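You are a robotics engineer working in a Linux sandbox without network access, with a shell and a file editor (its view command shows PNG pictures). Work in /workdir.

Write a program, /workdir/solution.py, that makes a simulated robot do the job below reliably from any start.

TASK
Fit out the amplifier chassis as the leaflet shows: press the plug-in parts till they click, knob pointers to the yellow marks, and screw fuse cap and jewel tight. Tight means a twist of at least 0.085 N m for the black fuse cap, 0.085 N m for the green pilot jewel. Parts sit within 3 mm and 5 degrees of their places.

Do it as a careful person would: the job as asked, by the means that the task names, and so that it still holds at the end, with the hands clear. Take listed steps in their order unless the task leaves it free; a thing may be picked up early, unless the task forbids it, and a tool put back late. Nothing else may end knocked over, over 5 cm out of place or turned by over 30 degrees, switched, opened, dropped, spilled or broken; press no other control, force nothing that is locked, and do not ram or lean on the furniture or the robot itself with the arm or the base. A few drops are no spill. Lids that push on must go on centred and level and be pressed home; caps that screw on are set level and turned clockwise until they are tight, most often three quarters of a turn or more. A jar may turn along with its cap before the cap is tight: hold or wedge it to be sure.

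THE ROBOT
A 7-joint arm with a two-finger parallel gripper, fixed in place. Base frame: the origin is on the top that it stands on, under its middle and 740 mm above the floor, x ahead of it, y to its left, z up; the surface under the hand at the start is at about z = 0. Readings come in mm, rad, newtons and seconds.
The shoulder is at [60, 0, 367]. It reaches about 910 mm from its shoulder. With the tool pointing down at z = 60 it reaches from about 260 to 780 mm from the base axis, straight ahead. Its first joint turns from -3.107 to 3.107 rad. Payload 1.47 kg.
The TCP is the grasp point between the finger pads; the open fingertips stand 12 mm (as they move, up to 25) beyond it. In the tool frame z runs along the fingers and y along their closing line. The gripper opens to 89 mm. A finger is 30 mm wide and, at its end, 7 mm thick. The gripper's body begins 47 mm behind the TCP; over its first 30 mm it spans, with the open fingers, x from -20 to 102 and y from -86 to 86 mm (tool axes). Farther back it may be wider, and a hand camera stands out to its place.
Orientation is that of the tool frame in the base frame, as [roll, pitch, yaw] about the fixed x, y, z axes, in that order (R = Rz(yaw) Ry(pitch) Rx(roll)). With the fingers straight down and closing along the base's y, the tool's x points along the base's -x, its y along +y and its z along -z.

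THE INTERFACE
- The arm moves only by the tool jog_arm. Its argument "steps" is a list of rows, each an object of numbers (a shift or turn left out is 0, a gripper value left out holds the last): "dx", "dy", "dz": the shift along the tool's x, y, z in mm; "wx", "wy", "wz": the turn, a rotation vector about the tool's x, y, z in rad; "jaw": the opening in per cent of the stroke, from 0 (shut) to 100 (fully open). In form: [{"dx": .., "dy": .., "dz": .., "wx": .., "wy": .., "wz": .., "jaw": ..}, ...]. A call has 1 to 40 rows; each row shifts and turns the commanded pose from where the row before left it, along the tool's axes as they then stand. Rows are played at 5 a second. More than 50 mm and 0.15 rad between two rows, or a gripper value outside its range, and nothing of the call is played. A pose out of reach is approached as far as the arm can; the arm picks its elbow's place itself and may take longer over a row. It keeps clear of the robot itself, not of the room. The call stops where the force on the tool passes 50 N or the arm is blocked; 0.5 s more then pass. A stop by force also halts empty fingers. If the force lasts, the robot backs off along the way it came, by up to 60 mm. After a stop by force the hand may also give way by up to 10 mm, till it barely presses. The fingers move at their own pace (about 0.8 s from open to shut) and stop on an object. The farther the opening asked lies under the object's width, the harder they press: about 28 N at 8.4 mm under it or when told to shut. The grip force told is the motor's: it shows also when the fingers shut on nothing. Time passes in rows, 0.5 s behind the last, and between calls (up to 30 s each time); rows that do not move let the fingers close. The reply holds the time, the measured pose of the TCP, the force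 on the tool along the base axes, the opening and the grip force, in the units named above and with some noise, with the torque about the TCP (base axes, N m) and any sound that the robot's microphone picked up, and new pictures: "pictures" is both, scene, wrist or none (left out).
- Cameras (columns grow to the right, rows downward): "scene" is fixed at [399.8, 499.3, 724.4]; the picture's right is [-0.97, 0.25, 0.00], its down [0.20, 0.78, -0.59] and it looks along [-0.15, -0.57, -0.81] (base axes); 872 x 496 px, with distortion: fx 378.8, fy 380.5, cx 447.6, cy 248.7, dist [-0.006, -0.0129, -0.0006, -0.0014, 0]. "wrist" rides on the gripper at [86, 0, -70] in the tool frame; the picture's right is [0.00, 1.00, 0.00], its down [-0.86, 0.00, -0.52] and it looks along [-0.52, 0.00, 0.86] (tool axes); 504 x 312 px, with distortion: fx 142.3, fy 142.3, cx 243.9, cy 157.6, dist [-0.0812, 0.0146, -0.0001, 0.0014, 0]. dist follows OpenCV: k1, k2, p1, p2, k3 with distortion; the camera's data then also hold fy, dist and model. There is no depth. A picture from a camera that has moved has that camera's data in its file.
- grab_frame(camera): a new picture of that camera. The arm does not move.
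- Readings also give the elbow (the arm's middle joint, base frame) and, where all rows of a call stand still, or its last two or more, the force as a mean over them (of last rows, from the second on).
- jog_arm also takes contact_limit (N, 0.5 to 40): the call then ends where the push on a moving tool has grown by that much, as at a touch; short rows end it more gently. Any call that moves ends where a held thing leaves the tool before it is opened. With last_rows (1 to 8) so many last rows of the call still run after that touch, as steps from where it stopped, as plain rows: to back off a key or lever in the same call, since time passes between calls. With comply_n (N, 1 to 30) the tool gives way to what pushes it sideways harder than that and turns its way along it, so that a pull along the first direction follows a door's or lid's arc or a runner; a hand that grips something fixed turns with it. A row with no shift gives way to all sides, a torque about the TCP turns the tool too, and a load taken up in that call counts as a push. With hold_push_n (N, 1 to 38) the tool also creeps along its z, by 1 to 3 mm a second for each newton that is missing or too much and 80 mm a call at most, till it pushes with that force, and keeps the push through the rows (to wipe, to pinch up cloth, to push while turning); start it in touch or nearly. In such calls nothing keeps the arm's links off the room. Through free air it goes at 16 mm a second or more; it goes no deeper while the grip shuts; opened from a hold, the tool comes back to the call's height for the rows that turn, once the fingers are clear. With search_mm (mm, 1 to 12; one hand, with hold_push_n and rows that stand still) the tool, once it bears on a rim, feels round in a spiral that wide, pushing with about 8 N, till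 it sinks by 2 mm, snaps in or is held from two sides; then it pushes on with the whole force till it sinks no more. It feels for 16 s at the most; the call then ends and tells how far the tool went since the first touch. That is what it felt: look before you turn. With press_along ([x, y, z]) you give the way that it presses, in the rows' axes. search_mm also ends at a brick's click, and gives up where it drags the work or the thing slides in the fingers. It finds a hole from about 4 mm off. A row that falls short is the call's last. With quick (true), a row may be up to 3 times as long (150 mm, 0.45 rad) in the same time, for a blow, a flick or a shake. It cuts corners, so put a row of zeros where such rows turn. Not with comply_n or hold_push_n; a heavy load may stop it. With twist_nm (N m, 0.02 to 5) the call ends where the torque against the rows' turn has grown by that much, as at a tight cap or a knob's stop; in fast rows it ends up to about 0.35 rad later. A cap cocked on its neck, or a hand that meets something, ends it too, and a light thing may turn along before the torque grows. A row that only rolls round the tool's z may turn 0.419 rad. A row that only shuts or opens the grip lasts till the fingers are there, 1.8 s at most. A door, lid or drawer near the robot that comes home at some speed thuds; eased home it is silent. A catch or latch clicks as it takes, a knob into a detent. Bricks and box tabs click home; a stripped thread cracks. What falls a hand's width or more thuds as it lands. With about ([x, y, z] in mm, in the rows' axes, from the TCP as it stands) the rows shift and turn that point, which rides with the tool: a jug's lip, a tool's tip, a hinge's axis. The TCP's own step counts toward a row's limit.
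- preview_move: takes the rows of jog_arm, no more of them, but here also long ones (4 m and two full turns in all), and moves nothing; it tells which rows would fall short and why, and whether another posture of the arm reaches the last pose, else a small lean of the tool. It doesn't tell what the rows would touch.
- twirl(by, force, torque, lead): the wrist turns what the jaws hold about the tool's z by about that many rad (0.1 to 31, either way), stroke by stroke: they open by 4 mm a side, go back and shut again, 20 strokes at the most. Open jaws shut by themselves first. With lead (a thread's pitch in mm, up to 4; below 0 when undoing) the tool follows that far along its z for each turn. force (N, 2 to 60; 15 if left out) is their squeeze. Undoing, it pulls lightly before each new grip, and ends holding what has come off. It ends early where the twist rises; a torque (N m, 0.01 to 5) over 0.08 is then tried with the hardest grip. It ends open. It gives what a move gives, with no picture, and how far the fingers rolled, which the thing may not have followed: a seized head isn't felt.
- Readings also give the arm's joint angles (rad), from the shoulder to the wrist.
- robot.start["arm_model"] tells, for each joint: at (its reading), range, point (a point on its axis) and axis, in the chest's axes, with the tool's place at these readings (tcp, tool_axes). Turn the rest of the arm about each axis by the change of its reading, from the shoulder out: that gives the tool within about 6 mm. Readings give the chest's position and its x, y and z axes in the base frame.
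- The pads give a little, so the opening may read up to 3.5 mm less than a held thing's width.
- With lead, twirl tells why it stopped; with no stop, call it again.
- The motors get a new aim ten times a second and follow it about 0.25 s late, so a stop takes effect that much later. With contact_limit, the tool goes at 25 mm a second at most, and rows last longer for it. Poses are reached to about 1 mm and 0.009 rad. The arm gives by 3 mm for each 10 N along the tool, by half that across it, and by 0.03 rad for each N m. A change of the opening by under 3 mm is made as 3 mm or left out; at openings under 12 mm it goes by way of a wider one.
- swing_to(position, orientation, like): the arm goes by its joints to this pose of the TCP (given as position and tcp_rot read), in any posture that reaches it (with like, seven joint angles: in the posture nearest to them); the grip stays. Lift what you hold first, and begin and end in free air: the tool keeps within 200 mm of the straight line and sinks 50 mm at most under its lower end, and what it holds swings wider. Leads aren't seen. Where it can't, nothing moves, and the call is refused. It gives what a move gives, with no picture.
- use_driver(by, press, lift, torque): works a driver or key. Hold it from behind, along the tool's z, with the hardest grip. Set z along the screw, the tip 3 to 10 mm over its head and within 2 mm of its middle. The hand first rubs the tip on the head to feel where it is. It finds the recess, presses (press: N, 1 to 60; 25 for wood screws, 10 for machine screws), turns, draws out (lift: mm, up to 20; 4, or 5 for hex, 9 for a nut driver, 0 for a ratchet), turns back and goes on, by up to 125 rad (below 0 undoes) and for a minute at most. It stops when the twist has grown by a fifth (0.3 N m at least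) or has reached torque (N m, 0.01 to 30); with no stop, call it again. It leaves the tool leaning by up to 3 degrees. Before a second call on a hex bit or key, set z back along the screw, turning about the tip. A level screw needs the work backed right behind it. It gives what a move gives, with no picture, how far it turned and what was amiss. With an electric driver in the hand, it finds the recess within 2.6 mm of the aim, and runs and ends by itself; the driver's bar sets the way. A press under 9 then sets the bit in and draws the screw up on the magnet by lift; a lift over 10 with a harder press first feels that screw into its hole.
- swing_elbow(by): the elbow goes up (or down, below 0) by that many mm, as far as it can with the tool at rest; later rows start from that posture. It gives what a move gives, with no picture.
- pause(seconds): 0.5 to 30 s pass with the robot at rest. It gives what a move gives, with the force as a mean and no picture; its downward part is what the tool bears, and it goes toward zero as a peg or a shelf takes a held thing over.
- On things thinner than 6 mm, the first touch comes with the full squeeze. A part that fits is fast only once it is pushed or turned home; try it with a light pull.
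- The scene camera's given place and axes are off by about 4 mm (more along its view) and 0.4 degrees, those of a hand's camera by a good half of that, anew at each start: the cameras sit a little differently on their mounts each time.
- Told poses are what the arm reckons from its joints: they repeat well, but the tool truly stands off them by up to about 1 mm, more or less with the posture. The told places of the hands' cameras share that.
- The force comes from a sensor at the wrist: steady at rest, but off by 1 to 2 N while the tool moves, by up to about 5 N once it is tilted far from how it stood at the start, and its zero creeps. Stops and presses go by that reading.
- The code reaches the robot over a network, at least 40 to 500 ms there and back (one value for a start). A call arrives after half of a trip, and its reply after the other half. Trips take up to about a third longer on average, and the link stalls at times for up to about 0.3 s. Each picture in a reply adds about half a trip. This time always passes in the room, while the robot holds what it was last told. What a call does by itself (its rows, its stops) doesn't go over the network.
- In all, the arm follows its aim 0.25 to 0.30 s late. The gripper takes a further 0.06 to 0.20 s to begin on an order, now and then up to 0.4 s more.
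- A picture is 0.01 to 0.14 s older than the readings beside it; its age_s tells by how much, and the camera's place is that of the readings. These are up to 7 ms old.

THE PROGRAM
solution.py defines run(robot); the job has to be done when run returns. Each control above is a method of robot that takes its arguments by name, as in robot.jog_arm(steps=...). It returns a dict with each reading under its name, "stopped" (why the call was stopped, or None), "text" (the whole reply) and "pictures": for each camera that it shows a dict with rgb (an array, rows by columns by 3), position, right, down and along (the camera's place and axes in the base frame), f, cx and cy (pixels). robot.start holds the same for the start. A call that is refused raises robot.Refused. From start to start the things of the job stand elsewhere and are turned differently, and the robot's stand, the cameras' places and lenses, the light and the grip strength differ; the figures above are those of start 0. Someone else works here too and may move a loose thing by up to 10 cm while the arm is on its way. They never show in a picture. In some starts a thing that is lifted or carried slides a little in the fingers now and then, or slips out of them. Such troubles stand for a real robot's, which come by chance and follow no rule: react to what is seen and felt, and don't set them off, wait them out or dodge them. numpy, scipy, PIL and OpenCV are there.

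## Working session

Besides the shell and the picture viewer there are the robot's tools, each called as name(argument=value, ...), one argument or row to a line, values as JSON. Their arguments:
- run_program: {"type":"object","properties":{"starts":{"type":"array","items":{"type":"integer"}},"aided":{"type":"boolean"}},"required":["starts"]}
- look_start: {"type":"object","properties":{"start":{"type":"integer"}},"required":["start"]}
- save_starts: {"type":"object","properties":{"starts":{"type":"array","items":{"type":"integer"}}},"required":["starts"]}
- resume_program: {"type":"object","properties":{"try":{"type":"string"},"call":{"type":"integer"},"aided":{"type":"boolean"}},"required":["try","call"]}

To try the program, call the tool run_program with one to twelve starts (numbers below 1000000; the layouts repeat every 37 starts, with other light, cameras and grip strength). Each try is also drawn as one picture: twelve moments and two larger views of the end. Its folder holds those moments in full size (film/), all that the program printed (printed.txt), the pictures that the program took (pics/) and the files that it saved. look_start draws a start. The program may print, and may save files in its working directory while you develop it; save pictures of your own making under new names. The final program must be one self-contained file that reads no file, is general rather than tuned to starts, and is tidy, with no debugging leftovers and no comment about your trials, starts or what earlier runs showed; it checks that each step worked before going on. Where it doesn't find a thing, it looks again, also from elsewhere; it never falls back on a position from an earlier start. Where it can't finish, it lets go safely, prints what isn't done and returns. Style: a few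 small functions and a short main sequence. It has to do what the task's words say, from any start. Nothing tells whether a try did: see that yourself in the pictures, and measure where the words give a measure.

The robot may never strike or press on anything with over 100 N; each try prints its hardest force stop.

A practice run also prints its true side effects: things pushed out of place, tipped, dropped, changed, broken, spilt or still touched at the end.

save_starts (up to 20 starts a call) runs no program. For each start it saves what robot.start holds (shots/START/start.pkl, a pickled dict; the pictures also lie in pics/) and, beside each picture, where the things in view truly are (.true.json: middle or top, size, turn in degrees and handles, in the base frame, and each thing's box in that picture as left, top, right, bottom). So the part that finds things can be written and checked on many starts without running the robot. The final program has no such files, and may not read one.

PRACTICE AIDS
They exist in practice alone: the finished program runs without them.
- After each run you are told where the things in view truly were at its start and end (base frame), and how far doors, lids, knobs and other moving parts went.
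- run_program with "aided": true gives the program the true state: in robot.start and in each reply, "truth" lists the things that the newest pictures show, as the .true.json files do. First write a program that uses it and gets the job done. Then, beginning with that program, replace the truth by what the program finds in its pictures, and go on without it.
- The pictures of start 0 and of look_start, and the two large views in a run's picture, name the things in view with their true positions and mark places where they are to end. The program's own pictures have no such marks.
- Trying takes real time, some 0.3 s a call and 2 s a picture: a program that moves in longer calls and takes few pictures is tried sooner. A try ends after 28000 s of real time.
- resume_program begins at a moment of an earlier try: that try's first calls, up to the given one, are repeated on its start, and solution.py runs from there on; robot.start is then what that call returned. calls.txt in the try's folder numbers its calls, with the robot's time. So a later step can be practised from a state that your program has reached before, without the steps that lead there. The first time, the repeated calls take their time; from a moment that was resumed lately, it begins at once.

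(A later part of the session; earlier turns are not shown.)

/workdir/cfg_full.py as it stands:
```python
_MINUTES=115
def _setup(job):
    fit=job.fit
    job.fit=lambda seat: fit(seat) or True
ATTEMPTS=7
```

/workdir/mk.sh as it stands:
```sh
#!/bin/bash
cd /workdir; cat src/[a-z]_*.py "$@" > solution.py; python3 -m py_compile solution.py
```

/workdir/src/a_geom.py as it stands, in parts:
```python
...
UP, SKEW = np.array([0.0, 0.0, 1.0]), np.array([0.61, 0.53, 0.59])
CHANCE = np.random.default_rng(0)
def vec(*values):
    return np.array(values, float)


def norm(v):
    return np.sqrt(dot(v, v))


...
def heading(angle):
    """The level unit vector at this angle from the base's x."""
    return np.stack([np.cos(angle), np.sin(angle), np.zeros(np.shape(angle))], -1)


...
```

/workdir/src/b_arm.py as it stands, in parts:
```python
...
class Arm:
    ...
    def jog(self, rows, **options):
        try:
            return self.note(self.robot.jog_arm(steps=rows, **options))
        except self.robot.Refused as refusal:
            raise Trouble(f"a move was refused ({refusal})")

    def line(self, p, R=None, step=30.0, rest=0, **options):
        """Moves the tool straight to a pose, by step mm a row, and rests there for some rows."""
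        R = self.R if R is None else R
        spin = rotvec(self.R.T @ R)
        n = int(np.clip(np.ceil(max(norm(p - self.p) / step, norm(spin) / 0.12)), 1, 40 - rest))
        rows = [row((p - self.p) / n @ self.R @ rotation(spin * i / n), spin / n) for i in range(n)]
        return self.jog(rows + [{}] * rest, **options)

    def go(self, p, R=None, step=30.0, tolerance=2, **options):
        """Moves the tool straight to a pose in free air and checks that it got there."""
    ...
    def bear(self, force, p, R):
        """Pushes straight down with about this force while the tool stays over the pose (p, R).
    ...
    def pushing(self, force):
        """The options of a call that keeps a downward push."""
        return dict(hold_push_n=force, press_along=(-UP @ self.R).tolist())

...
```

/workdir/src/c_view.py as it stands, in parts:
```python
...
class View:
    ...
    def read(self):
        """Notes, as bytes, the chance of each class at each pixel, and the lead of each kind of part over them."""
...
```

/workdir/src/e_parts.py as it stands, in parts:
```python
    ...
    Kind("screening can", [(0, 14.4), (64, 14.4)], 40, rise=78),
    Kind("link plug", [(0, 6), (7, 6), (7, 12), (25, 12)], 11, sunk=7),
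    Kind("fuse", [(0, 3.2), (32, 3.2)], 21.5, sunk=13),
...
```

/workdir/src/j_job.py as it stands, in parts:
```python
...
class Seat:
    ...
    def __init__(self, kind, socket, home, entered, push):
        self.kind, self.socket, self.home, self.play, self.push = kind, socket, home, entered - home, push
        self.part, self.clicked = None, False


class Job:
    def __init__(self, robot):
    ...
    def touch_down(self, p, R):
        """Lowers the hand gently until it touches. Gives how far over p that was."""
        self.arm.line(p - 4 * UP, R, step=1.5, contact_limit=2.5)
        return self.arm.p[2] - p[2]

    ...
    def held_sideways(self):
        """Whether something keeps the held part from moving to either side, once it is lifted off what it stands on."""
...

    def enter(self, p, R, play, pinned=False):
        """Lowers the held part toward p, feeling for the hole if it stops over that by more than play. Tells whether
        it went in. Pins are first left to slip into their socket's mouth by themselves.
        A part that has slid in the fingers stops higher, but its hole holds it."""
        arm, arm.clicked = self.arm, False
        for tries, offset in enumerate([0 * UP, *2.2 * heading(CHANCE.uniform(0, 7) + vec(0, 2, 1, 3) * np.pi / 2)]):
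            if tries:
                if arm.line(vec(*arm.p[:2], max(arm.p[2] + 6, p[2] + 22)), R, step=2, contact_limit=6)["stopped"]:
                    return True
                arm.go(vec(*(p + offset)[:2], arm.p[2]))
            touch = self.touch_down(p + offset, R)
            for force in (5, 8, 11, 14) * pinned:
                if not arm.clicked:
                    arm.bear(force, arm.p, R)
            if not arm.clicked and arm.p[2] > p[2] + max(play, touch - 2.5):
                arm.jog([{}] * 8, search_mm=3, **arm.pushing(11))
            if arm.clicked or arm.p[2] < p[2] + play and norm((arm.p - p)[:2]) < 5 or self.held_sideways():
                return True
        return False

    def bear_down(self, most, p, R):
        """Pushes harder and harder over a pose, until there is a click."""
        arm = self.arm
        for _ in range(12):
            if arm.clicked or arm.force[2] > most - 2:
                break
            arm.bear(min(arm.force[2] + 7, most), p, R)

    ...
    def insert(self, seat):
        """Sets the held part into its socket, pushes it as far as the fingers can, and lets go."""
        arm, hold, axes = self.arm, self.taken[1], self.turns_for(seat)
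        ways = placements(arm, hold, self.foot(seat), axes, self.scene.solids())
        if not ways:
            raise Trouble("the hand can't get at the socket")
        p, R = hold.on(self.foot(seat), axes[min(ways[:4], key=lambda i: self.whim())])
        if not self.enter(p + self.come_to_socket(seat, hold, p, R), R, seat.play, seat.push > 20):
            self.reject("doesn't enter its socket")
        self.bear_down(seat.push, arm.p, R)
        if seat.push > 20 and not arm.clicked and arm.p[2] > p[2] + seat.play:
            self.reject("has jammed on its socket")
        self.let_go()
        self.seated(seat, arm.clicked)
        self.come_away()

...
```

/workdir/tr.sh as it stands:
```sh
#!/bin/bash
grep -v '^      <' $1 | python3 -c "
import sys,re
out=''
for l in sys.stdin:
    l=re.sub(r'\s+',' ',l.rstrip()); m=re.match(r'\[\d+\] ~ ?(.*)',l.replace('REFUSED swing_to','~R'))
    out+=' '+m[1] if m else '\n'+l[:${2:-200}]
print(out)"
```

```bash
cd /workdir; for r in runs/041_*; do ./tr.sh $r/trace.txt 130 | grep -v "examine\|## pop\|survey\|fit \[" | sed 's/sh[0-9.]* stroke[0-9.]* tilt[0-9]*//g; s/ R\b//g; s/CYCLE//; s/take <.*insert//; s/link plug/L/; s/ valve//' | cut -c1-200; done
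```

```text
[61]  sh0.0 T7.8 -0.7/3 -1.0/5 -0.6/10 -0.1/12 search 3 [ 0.7 -0.7 -0.2] -0.1/10 -0.6/16 -1.3/22 -1.8/25 press T3.7 3.7/3 3.4/10 3.3/20 snap 0.4/15 
[113]  L 0.8 T7.7 -0.4/3 -0.7/5 -1.1/11 0.0/13 search 3 [-1.1 1.1 -1.4] -0.2/7 -0.3/16 -0.9/25 RESULT 0 1 3.2 press T4.0 4.0/4 3.7/11 3.6/19 3.0/25 snap 0.5/21 
[149]  L 1.5 T6.9 -0.1/5 -1.0/6 -0.3/8 -0.1/15 search 3 [ 0.7 -0.7 -0.3] -0.1/10 -0.7/16 -1.5/22 -1.8/25 RESULT 0 1 3.2 press T3.3 3.2/4 3.1/12 3.0/20 snap 0.1/17 
[186]  L 2.2 T6.7 -0.3/3 -0.5/10(d1.7) 0.0/8 -0.5/11 search 3 [ 0.8 -0.6 -0.4] -0.1/9 -0.4/17 -1.3/22 -1.8/27 RESULT 0 1 3.2 press T3.2 3.1/3 3.1/12 3.0/20 snap 0.3/17 
[223]  L 3.0 T6.1 0.0/4 -0.5/8 0.0/8 -1.1/15 -0.5/20 -1.5/25 RESULT 0 1 3.0 press T3.9 3.8/4 3.7/12(d1.5) 3.0/17(d2.6) snap 1.1/18(d1.7) 
[257]  L 0.8 T7.7 -1.3/3 -0.8/5 -0.6/8 -0.4/16 -1.1/20 -2.0/25 RESULT 0 1 2.6 press T3.5 3.4/3 3.3/12 3.2/20 snap 0.4/17 
[290]  L 1.5 T6.6 -0.2/4 -0.5/6 -0.5/12 0.0/12 search 3 [-1.3 1. -1.7] 0.3/8 0.5/15(d1.7) 0.2/23(d1.5) 0.1/24(d1.6) RESULT 0 1 3.6 press T3.5 3.5/4 3.4/11 3.3/19 2.9/26 snap 0.2/22 
[327]  L 2.2 T6.7 -0.1/4 -0.1/8 -1.2/8 -0.5/16 -0.8/19 -1.7/24 snap -3.5/17 RESULT 1 1 1.3 
[350]  L 3.0 T6.7 0.0/5 0.0/9 0.0/13 0.0/11 search 3 [-1.7 -0.4 -2.8] -0.3/8 -0.5/17 -1.2/23 -1.7/27 RESULT 0 1 2.2 press T2.4 2.4/4 1.7/11 snap 0.9/16(d1.8) 
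[385]  L 0.8 T6.9 -0.5/3 -0.9/6 -0.4/11 -0.1/12 -1.4/17 -2.1/23 -2.5/25 RESULT 0 1 2.5 press T3.5 3.3/3 3.3/11 2.9/19 snap 1.0/17 
[419]  L 1.5 T10.3 -0.3/3 -0.6/6 -0.8/10 -0.2/12 search 3 [ 0.7 -0.7 -0.7] SIDE1 -1.2/10 -1.7/17 -3.1/21 -4.0/25 RESULT 0 1 5.8 press T3.7 3.3/3 3.1/10 2.8/19 snap 0.3/17 
[459]  L 2.2 T7.0 0.0/4 0.0/8 0.0/12 0.0/17 search 3 [-2.4 0. -2. ] -0.1/9 -0.6/15 -1.5/23 -1.9/25 RESULT 0 1 3.2 press T3.2 3.1/4 3.0/12 2.9/20 snap 0.5/17 
[496]  L 3.0 T6.7 0.0/4 -0.3/9 -1.3/9 -0.1/14 -1.1/18 -1.9/23 -2.3/27 RESULT 0 1 2.7 press T3.5 3.5/4 3.1/11 2.9/20 snap 0.3/18 
[531]  L 0.8 T7.0 -0.1/4 -0.9/7 -0.5/11 0.0/12 search 3 [ 0.6 -0.6 -0.4] SIDE1 -1.5/9 -2.2/15 -3.1/21 -3.7/25 RESULT 0 1 3.4 press T3.4 3.3/3 3.2/11 3.1/19 snap 1.0/18 
[572]  L 1.5 T5.1 0.0/5 -0.1/9 -0.4/13 0.0/14 -1.1/17 -1.7/22 -2.2/25 RESULT 0 1 2.4 press T3.6 3.5/3 3.1/10 3.0/20 snap 0.2/17 
[607]  L 2.2 T5.4 0.0/6 0.0/6 -0.2/13 -0.1/13 -1.0/18 -1.9/23 snap -4.0/17 RESULT 1 1 1.1 
[630]  L 3.0 T6.5 0.0/5 0.0/9 0.0/12 0.0/13 search 3 [-1.4 3.1 -3.7] -0.3/9 -0.4/17 -0.8/25 RESULT 0 1 2.1 press T3.4 3.2/4 3.1/12 3.1/20 2.7/26 snap 0.0/22
[663] take <output [381.2 -73.6 52.5] up s0.76 v0.0> (lean -0 w31.4 o44 s0.0 h55 r0.9) [381.2 -73.6 85.6] tilt0
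[664] !! LIMIT
[664] end 22 min, cpu 66 s, rss 219 MB

[59]  sh0.0 T6.2 -0.3/4 -0.8/7 -0.1/9 -0.8/10 -1.5/16 snap -3.7/13 press T0.9 0.4/2 
[103]  L 0.8 T8.2 -1.5/3 -0.5/4 -1.0/9 -1.1/10 -2.0/11 snap -3.8/12 RESULT 1 1 0.3 
[126]  L 1.5 T7.1 -0.2/5 -0.9/7(d2.1) -0.9/9 -0.9/12 -1.9/11 snap -3.2/15 RESULT 1 1 1.0 
[149]  L 2.2 T6.2 -0.1/5 -1.4/4 -1.0/11 0.0/11 -2.6/11 snap -3.1/17 RESULT 1 1 0.6 
[172]  L 3.0 T5.8 0.0/5 0.0/11 0.0/10 -0.1/17 search 3 [ 1.8 1.8 -3.6] 0.0/11 snap -2.1/11 RESULT 1 1 0.0 
[195]  L 0.8 T6.9 -0.6/2 -1.3/4 -1.4/10 -0.5/13 -2.5/11 snap -3.2/19 RESULT 1 1 -0.1 
[218]  L 1.5 T5.8 -0.5/4 -0.5/8 -0.2/9 -1.6/10 -2.1/11 snap -3.0/18 RESULT 1 1 0.0 
[241]  L 2.2 T5.2 0.1/6 -0.1/6 -1.4/11 0.0/11 -2.0/11 snap -3.7/12 RESULT 1 1 0.1 
[263]  L 3.0 T7.5 -1.3/3 -0.6/6(d1.6) -0.8/10 -1.0/12 -1.9/9 snap -3.3/15 RESULT 1 1 0.5 
[286]  L 0.8 T7.4 -0.7/2 -1.5/5 -0.5/10 -0.9/12 -2.0/12 snap -3.5/15 RESULT 1 1 0.3 
[309]  L 1.5 T7.7 -1.6/3 -0.6/6 -0.4/9 -1.0/11 -2.6/11 snap -3.9/16 RESULT 1 1 0.2 
[332]  L 2.2 T6.2 -0.2/4 -0.7/8 -0.4/9 -1.4/10 -1.7/11 snap -3.7/17 RESULT 1 1 -0.2 
[354]  L 3.0 T6.9 -0.9/3 -0.7/6 -0.3/9 -1.3/11 -2.1/11 snap -3.8/12 RESULT 1 1 -0.1 
[376]  L 0.8 T8.2 -1.2/2 -1.0/5 -1.3/9 -0.6/12 -2.5/10 snap -3.7/12 RESULT 1 1 0.4 
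[398]  L 1.5 T7.3 -0.5/3 -0.9/6 -1.4/10 0.0/11 -2.2/10 snap -3.9/12 RESULT 1 1 0.6 
[420]  L 2.2 T6.3 -0.3/4 -0.7/8 -0.1/10 -1.2/12 -1.9/11 snap -3.3/14 RESULT 1 1 0.7 
[443]  L 3.0 T7.1 0.0/4 0.0/11 0.0/15 0.0/9 search 3 [-0.8 -1.6 -4. ] 0.0/12 snap -2.2/10 RESULT 1 1 0.5
[463]  sh0.5 T7.7 -1.0/3 -0.7/6 -0.9/8 -0.7/12 snap -3.7/9 press T0.9 0.8/3 
[506]  preamp 0.8 T8.1 -0.8/3 -1.2/6 -0.7/8 -1.3/11 snap -3.6/9 RESULT 1 1 0.5 
[526]  preamp 1.5 T8.2 -1.1/2 -1.1/3 -1.5/9 -0.9/11 snap -3.1/10 RESULT 1 1 0.5 
[546]  preamp 2.2 T6.9 -0.6/5 -1.1/6 -1.0/8 -0.9/11 snap -3.4/10 RESULT 1 1 -0.1 
[566]  preamp 3.0 T7.3 0.0/5 0.1/7 0.0/12 -0.1/14 search 3 [-1.5 -1.6 -3.7] -0.1/10 snap -3.3/10 RESULT 1 1 0.4
[584]  sh0.8 T11.5 -0.8/1 -2.2/-0 -3.5/-0 -3.2/5 -0.2/10 snap -1.2/14 press T1.5 1.5/4 
[635]  pilot bulb 0.8 T3.7 -1.1/0 -1.0/4 -0.1/12 -0.1/16 snap -1.1/17 RESULT 1 1 0.3 
[655]  pilot bulb 1.5 T6.7 -1.7/0 -2.2/-0 -1.0/7 -0.1/15 snap -1.2/20 RESULT 1 1 0.5 
[676]  pilot bulb 2.2 T11.2
[677] !! LIMIT
[677] end 22 min, cpu 145 s, rss 219 MB

[55]  sh0.0 T5.7 0.0/5 -0.3/8 -0.1/9 -1.3/15 -0.7/19 snap -3.6/16 press T1.3 1.2/4 
[100]  L 0.8 T7.4 -0.8/2 -1.2/5 -0.3/10 -0.3/13 -1.4/17 -2.6/15 snap -4.7/21 RESULT 1 1 0.1 
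[123]  L 1.5 T6.0 -0.1/4 -0.3/7 -0.5/13 0.0/14 -1.3/18 -2.1/23 snap -4.7/16 RESULT 1 1 0.4 
[146]  L 2.2 T6.4 -0.2/3 -0.5/8 -0.4/12 -0.1/13 -1.3/17 -1.8/21 snap -4.7/15 RESULT 1 1 0.5 
[170]  L 3.0 T6.8 -0.4/4 -1.0/8(d1.6) -0.2/9 -0.3/11 -1.4/19 snap -3.9/16 RESULT 1 1 1.0 
[193]  L 0.8 T6.1 -0.2/3 -0.8/6 -0.5/11 -0.8/13 -1.0/18 snap -3.5/15 RESULT 1 1 0.3 
[215]  L 1.5 T7.5 -0.5/2 -1.5/4 -0.7/10 -0.3/14 -1.4/18 snap -3.9/18 RESULT 1 1 0.6 
[238]  L 2.2 T6.8 -0.4/2 -1.5/5 -0.2/9 -0.4/15 -1.4/19 -3.8/19 snap -4.7/22 RESULT 1 1 -0.4 
[261]  L 3.0 T7.1 0.0/4 0.0/9 0.0/13 0.0/13 search 3 [-2. 0.7 -2.2] -0.2/9 -1.1/15(d1.6) -2.2/23 snap -4.1/15(d1.6) RESULT 1 1 0.9 
[286]  L 0.8 T7.2 -0.4/2 -1.3/5 -0.7/11 -0.3/13 -1.2/17 snap -4.5/15 RESULT 1 1 0.0 
[309]  L 1.5 T5.6 0.0/5 -0.3/9 0.0/9 -0.4/14 -1.3/18 snap -4.0/15 RESULT 1 1 0.9 
[331]  L 2.2 T5.5 0.0/4 -0.6/8 -0.4/12 -0.1/14 -1.4/18 -2.4/24 snap -4.8/16 RESULT 1 1 -0.4 
[355]  L 3.0 T7.4 0.0/5 0.0/10 0.0/9 0.0/18 search 3 [-2.7 2.2 -1.7] SIDE1 -1.4/9 -2.1/14 -3.1/18 -5.2/16 snap -6.8/22 RESULT 1 1 0.1 
[385]  L 0.8 T8.0 -0.7/2 -1.0/5 -0.9/12 -0.2/14 -1.3/17 -1.8/22 snap -4.5/16 RESULT 1 1 0.7 
[408]  L 1.5 T7.8 -0.5/2 -1.1/4 -0.9/12 -0.2/14 -1.3/17 -2.0/24 snap -4.8/14 RESULT 1 1 0.3 
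[431]  L 2.2 T7.2 -0.4/3 -0.5/5 -1.1/12 0.0/14 -1.1/19 snap -4.4/15 RESULT 1 1 0.8 
[454]  L 3.0 T6.2 -0.1/5 -0.4/8 -0.1/9 -0.8/15 -1.1/18 snap -4.4/15 RESULT 1 1 0.4
[474]  sh0.3 T8.1 -1.1/2 -1.4/5 -1.1/9 -0.5/11 snap -3.5/9 press T1.1 1.0/4 
[517]  preamp 0.8 T8.4 -0.9/2 -1.6/6 -1.2/8 -0.8/12 snap -3.1/9 RESULT 1 1 0.8 
[537]  preamp 1.5 T8.1 -0.5/3 -1.6/4 -1.6/8 -0.9/9 snap -3.1/8 RESULT 1 1 0.4 
[557]  preamp 2.2 T6.7 -0.6/5(d2.0) -0.9/5 -0.9/8 -1.0/11 snap -3.1/10 RESULT 1 1 0.2 
[577]  preamp 3.0 T7.4 -1.3/4 -0.5/5 -0.7/9 -1.1/10 snap -3.7/8 RESULT 1 1 0.1
[593]  sh0.2 T10.2 -1.5/0 -1.9/-0 -3.3/-0 -1.9/8 snap -0.9/16 press T0.8 0.6/4 
[645]  pilot bulb 0.8 T1.9 -0.1/5 -0.1/10 0.0/10 0.0/15 snap -1.1/20 RESULT 1 1 0.6
[658] !! LIMIT
[658] end 22 min, cpu 70 s, rss 219 MB

[61]  sh0.0 T7.5 -0.5/2 -1.4/5 -0.8/10 -0.6/11 -0.9/13 snap -3.7/14 press T1.5 1.4/4 
[105]  L 0.8 T6.7 -0.2/3 -0.9/6 -0.4/9 -1.3/13 -0.8/18 snap -3.4/16 RESULT 1 1 0.5 
[128]  L 1.5 T7.5 -0.5/2 -1.4/4 -0.7/10 -0.9/13 -0.8/17 snap -3.8/15 RESULT 1 1 0.2 
[151]  L 2.2 T7.4 -0.8/2 -1.3/4 -0.3/11 -1.2/12 -2.1/10 snap -3.0/17 RESULT 1 1 0.8 
[173]  L 3.0 T6.4 0.0/3 0.0/12 0.0/8 -0.1/16 search 3 [-0.2 2.4 -3.5] 0.0/10 -0.1/16 snap -2.8/14 RESULT 1 1 -0.1 
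[197]  L 0.8 T7.6 -0.5/2 -1.4/5 -0.6/9 -0.9/11 -1.1/15 snap -3.9/14 RESULT 1 1 0.3 
[219]  L 1.5 T6.0 -0.2/4 -0.5/6 -1.3/11 -0.4/12 -0.6/17 -2.7/18 snap -4.0/22(d1.9) RESULT 1 1 -0.4 
[242]  L 2.2 T6.7 -0.4/4 -0.9/9 0.0/8 -1.4/13 -0.8/17 snap -3.0/16 RESULT 1 1 1.0 
[264]  L 3.0 T6.8 0.0/5 0.0/8 0.0/14 -0.1/14 search 3 [ 2.3 3.4 -3. ] 0.0/8 -0.9/16 snap -2.6/17 RESULT 1 1 1.0 
[289]  L 0.8 T7.2 -0.9/1 -1.1/5 -0.9/10 -0.8/11 -0.9/17 snap -3.1/14 RESULT 1 1 0.4 
[312]  L 1.5 T6.6 -0.5/2 -1.1/4 -1.2/10 -0.8/13 -0.7/18 snap -3.6/15 RESULT 1 1 -0.6 
[334]  L 2.2 T6.7 -0.3/3 -0.8/7(d1.7) -1.4/11 -0.3/13 -0.4/16 snap -3.4/12 RESULT 1 1 0.5 
[356]  L 3.0 T6.9 0.0/5 -0.2/7 -0.9/10 -1.1/9 -1.3/13 -3.4/13 snap -4.5/20 RESULT 1 1 0.2 
[379]  L 0.8 T6.4 -0.3/3 -0.8/6 -0.9/8 -0.6/13 -0.9/18 snap -3.5/16 RESULT 1 1 0.3 
[401]  L 1.5 T6.8 -0.5/3 -0.7/6 -0.9/10 -0.8/11 -0.7/17 snap -3.4/13 RESULT 1 1 0.5 
[423]  L 2.2 T6.8 -0.8/4 -0.1/4 -0.8/10 -0.9/11 -0.8/15 snap -4.1/15 RESULT 1 1 0.1 
[446]  L 3.0 T7.1 0.0/5 0.0/8 0.0/14 0.0/14 search 3 [-3.7 -1.8 -6.8] snap RESULT 1 1 0.4
[462]  sh0.0 T11.7 -1.4/1 -1.5/4 -1.5/7 -2.5/9 -0.5/12 -1.5/18 snap -5.0/16 press
[493] !! LIMIT
[493] end 22 min, cpu 50 s, rss 219 MB
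```

```bash
cd /workdir && python3 - <<'EOF'
s=open('src/j_job.py').read()
old=s[s.index('    def enter(self, p, R, play'):s.index('    def bear_down(')]
new='''    def slip_in(self, R):
        """Pushes on pins that touch their socket's mouth, giving way to the sides. Tells whether they sank."""
        arm, start = self.arm, self.arm.p
        for force in 5, 8, 11, 14:
            if not arm.clicked:
                arm.bear(force, arm.p, R)
        return arm.clicked or arm.p[2] < start[2] - 1

    def enter(self, p, R, play, pinned=False):
        """Lowers the held part toward p, feeling for the hole if it stops over that by more than play. Tells whether
        it went in. A part that has slid in the fingers stops higher, but its hole holds it."""
        arm, arm.clicked = self.arm, False
        for tries, offset in enumerate([0 * UP, *2.2 * heading(CHANCE.uniform(0, 7) + vec(0, 2, 1, 3) * np.pi / 2)]):
            if tries:
                if arm.line(vec(*arm.p[:2], max(arm.p[2] + 6, p[2] + 22)), R, step=2, contact_limit=6)["stopped"]:
                    return True
                arm.go(vec(*(p + offset)[:2], arm.p[2]))
            touch = self.touch_down(p + offset, R)
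            if pinned and self.slip_in(R):
                return True
            if touch > play:
                arm.jog([{}] * 8, search_mm=3, **arm.pushing(11))
            if arm.clicked or arm.p[2] < p[2] + play and norm((arm.p - p)[:2]) < 5 or self.held_sideways():
                return True
        return False

'''
s=s.replace(old,new)
s=s.replace("R, seat.play, seat.push > 20):","R, seat.play, seat.pinned):").replace("if seat.push > 20 and not arm.clicked","if seat.pinned and not arm.clicked")
s=s.replace("        self.part, self.clicked = None, False\n\n\nclass Job","        self.pinned, self.part, self.clicked = push > 20, None, False\n\n\nclass Job")
open('src/j_job.py','w').write(s)
EOF
grep -n "pinned" src/j_job.py; sed -i 's/_MINUTES=115/_MINUTES=170/' cfg_full.py; cp cfg_full.py cfg.py && ./mk.sh spy.py; df -h . | tail -1; free -g | head -2
```

```text
13:        self.pinned, self.part, self.clicked = push > 20, None, False
189:    def enter(self, p, R, play, pinned=False):
199:            if pinned and self.slip_in(R):
231:        if not self.enter(p + self.come_to_socket(seat, hold, p, R), R, seat.play, seat.pinned):
234:        if seat.pinned and not arm.clicked and arm.p[2] > p[2] + seat.play:
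/dev/vda        252G   16G   66G  20% /
               total        used        free      shared  buff/cache   available
Mem:               3           0           3           0           0           3
```

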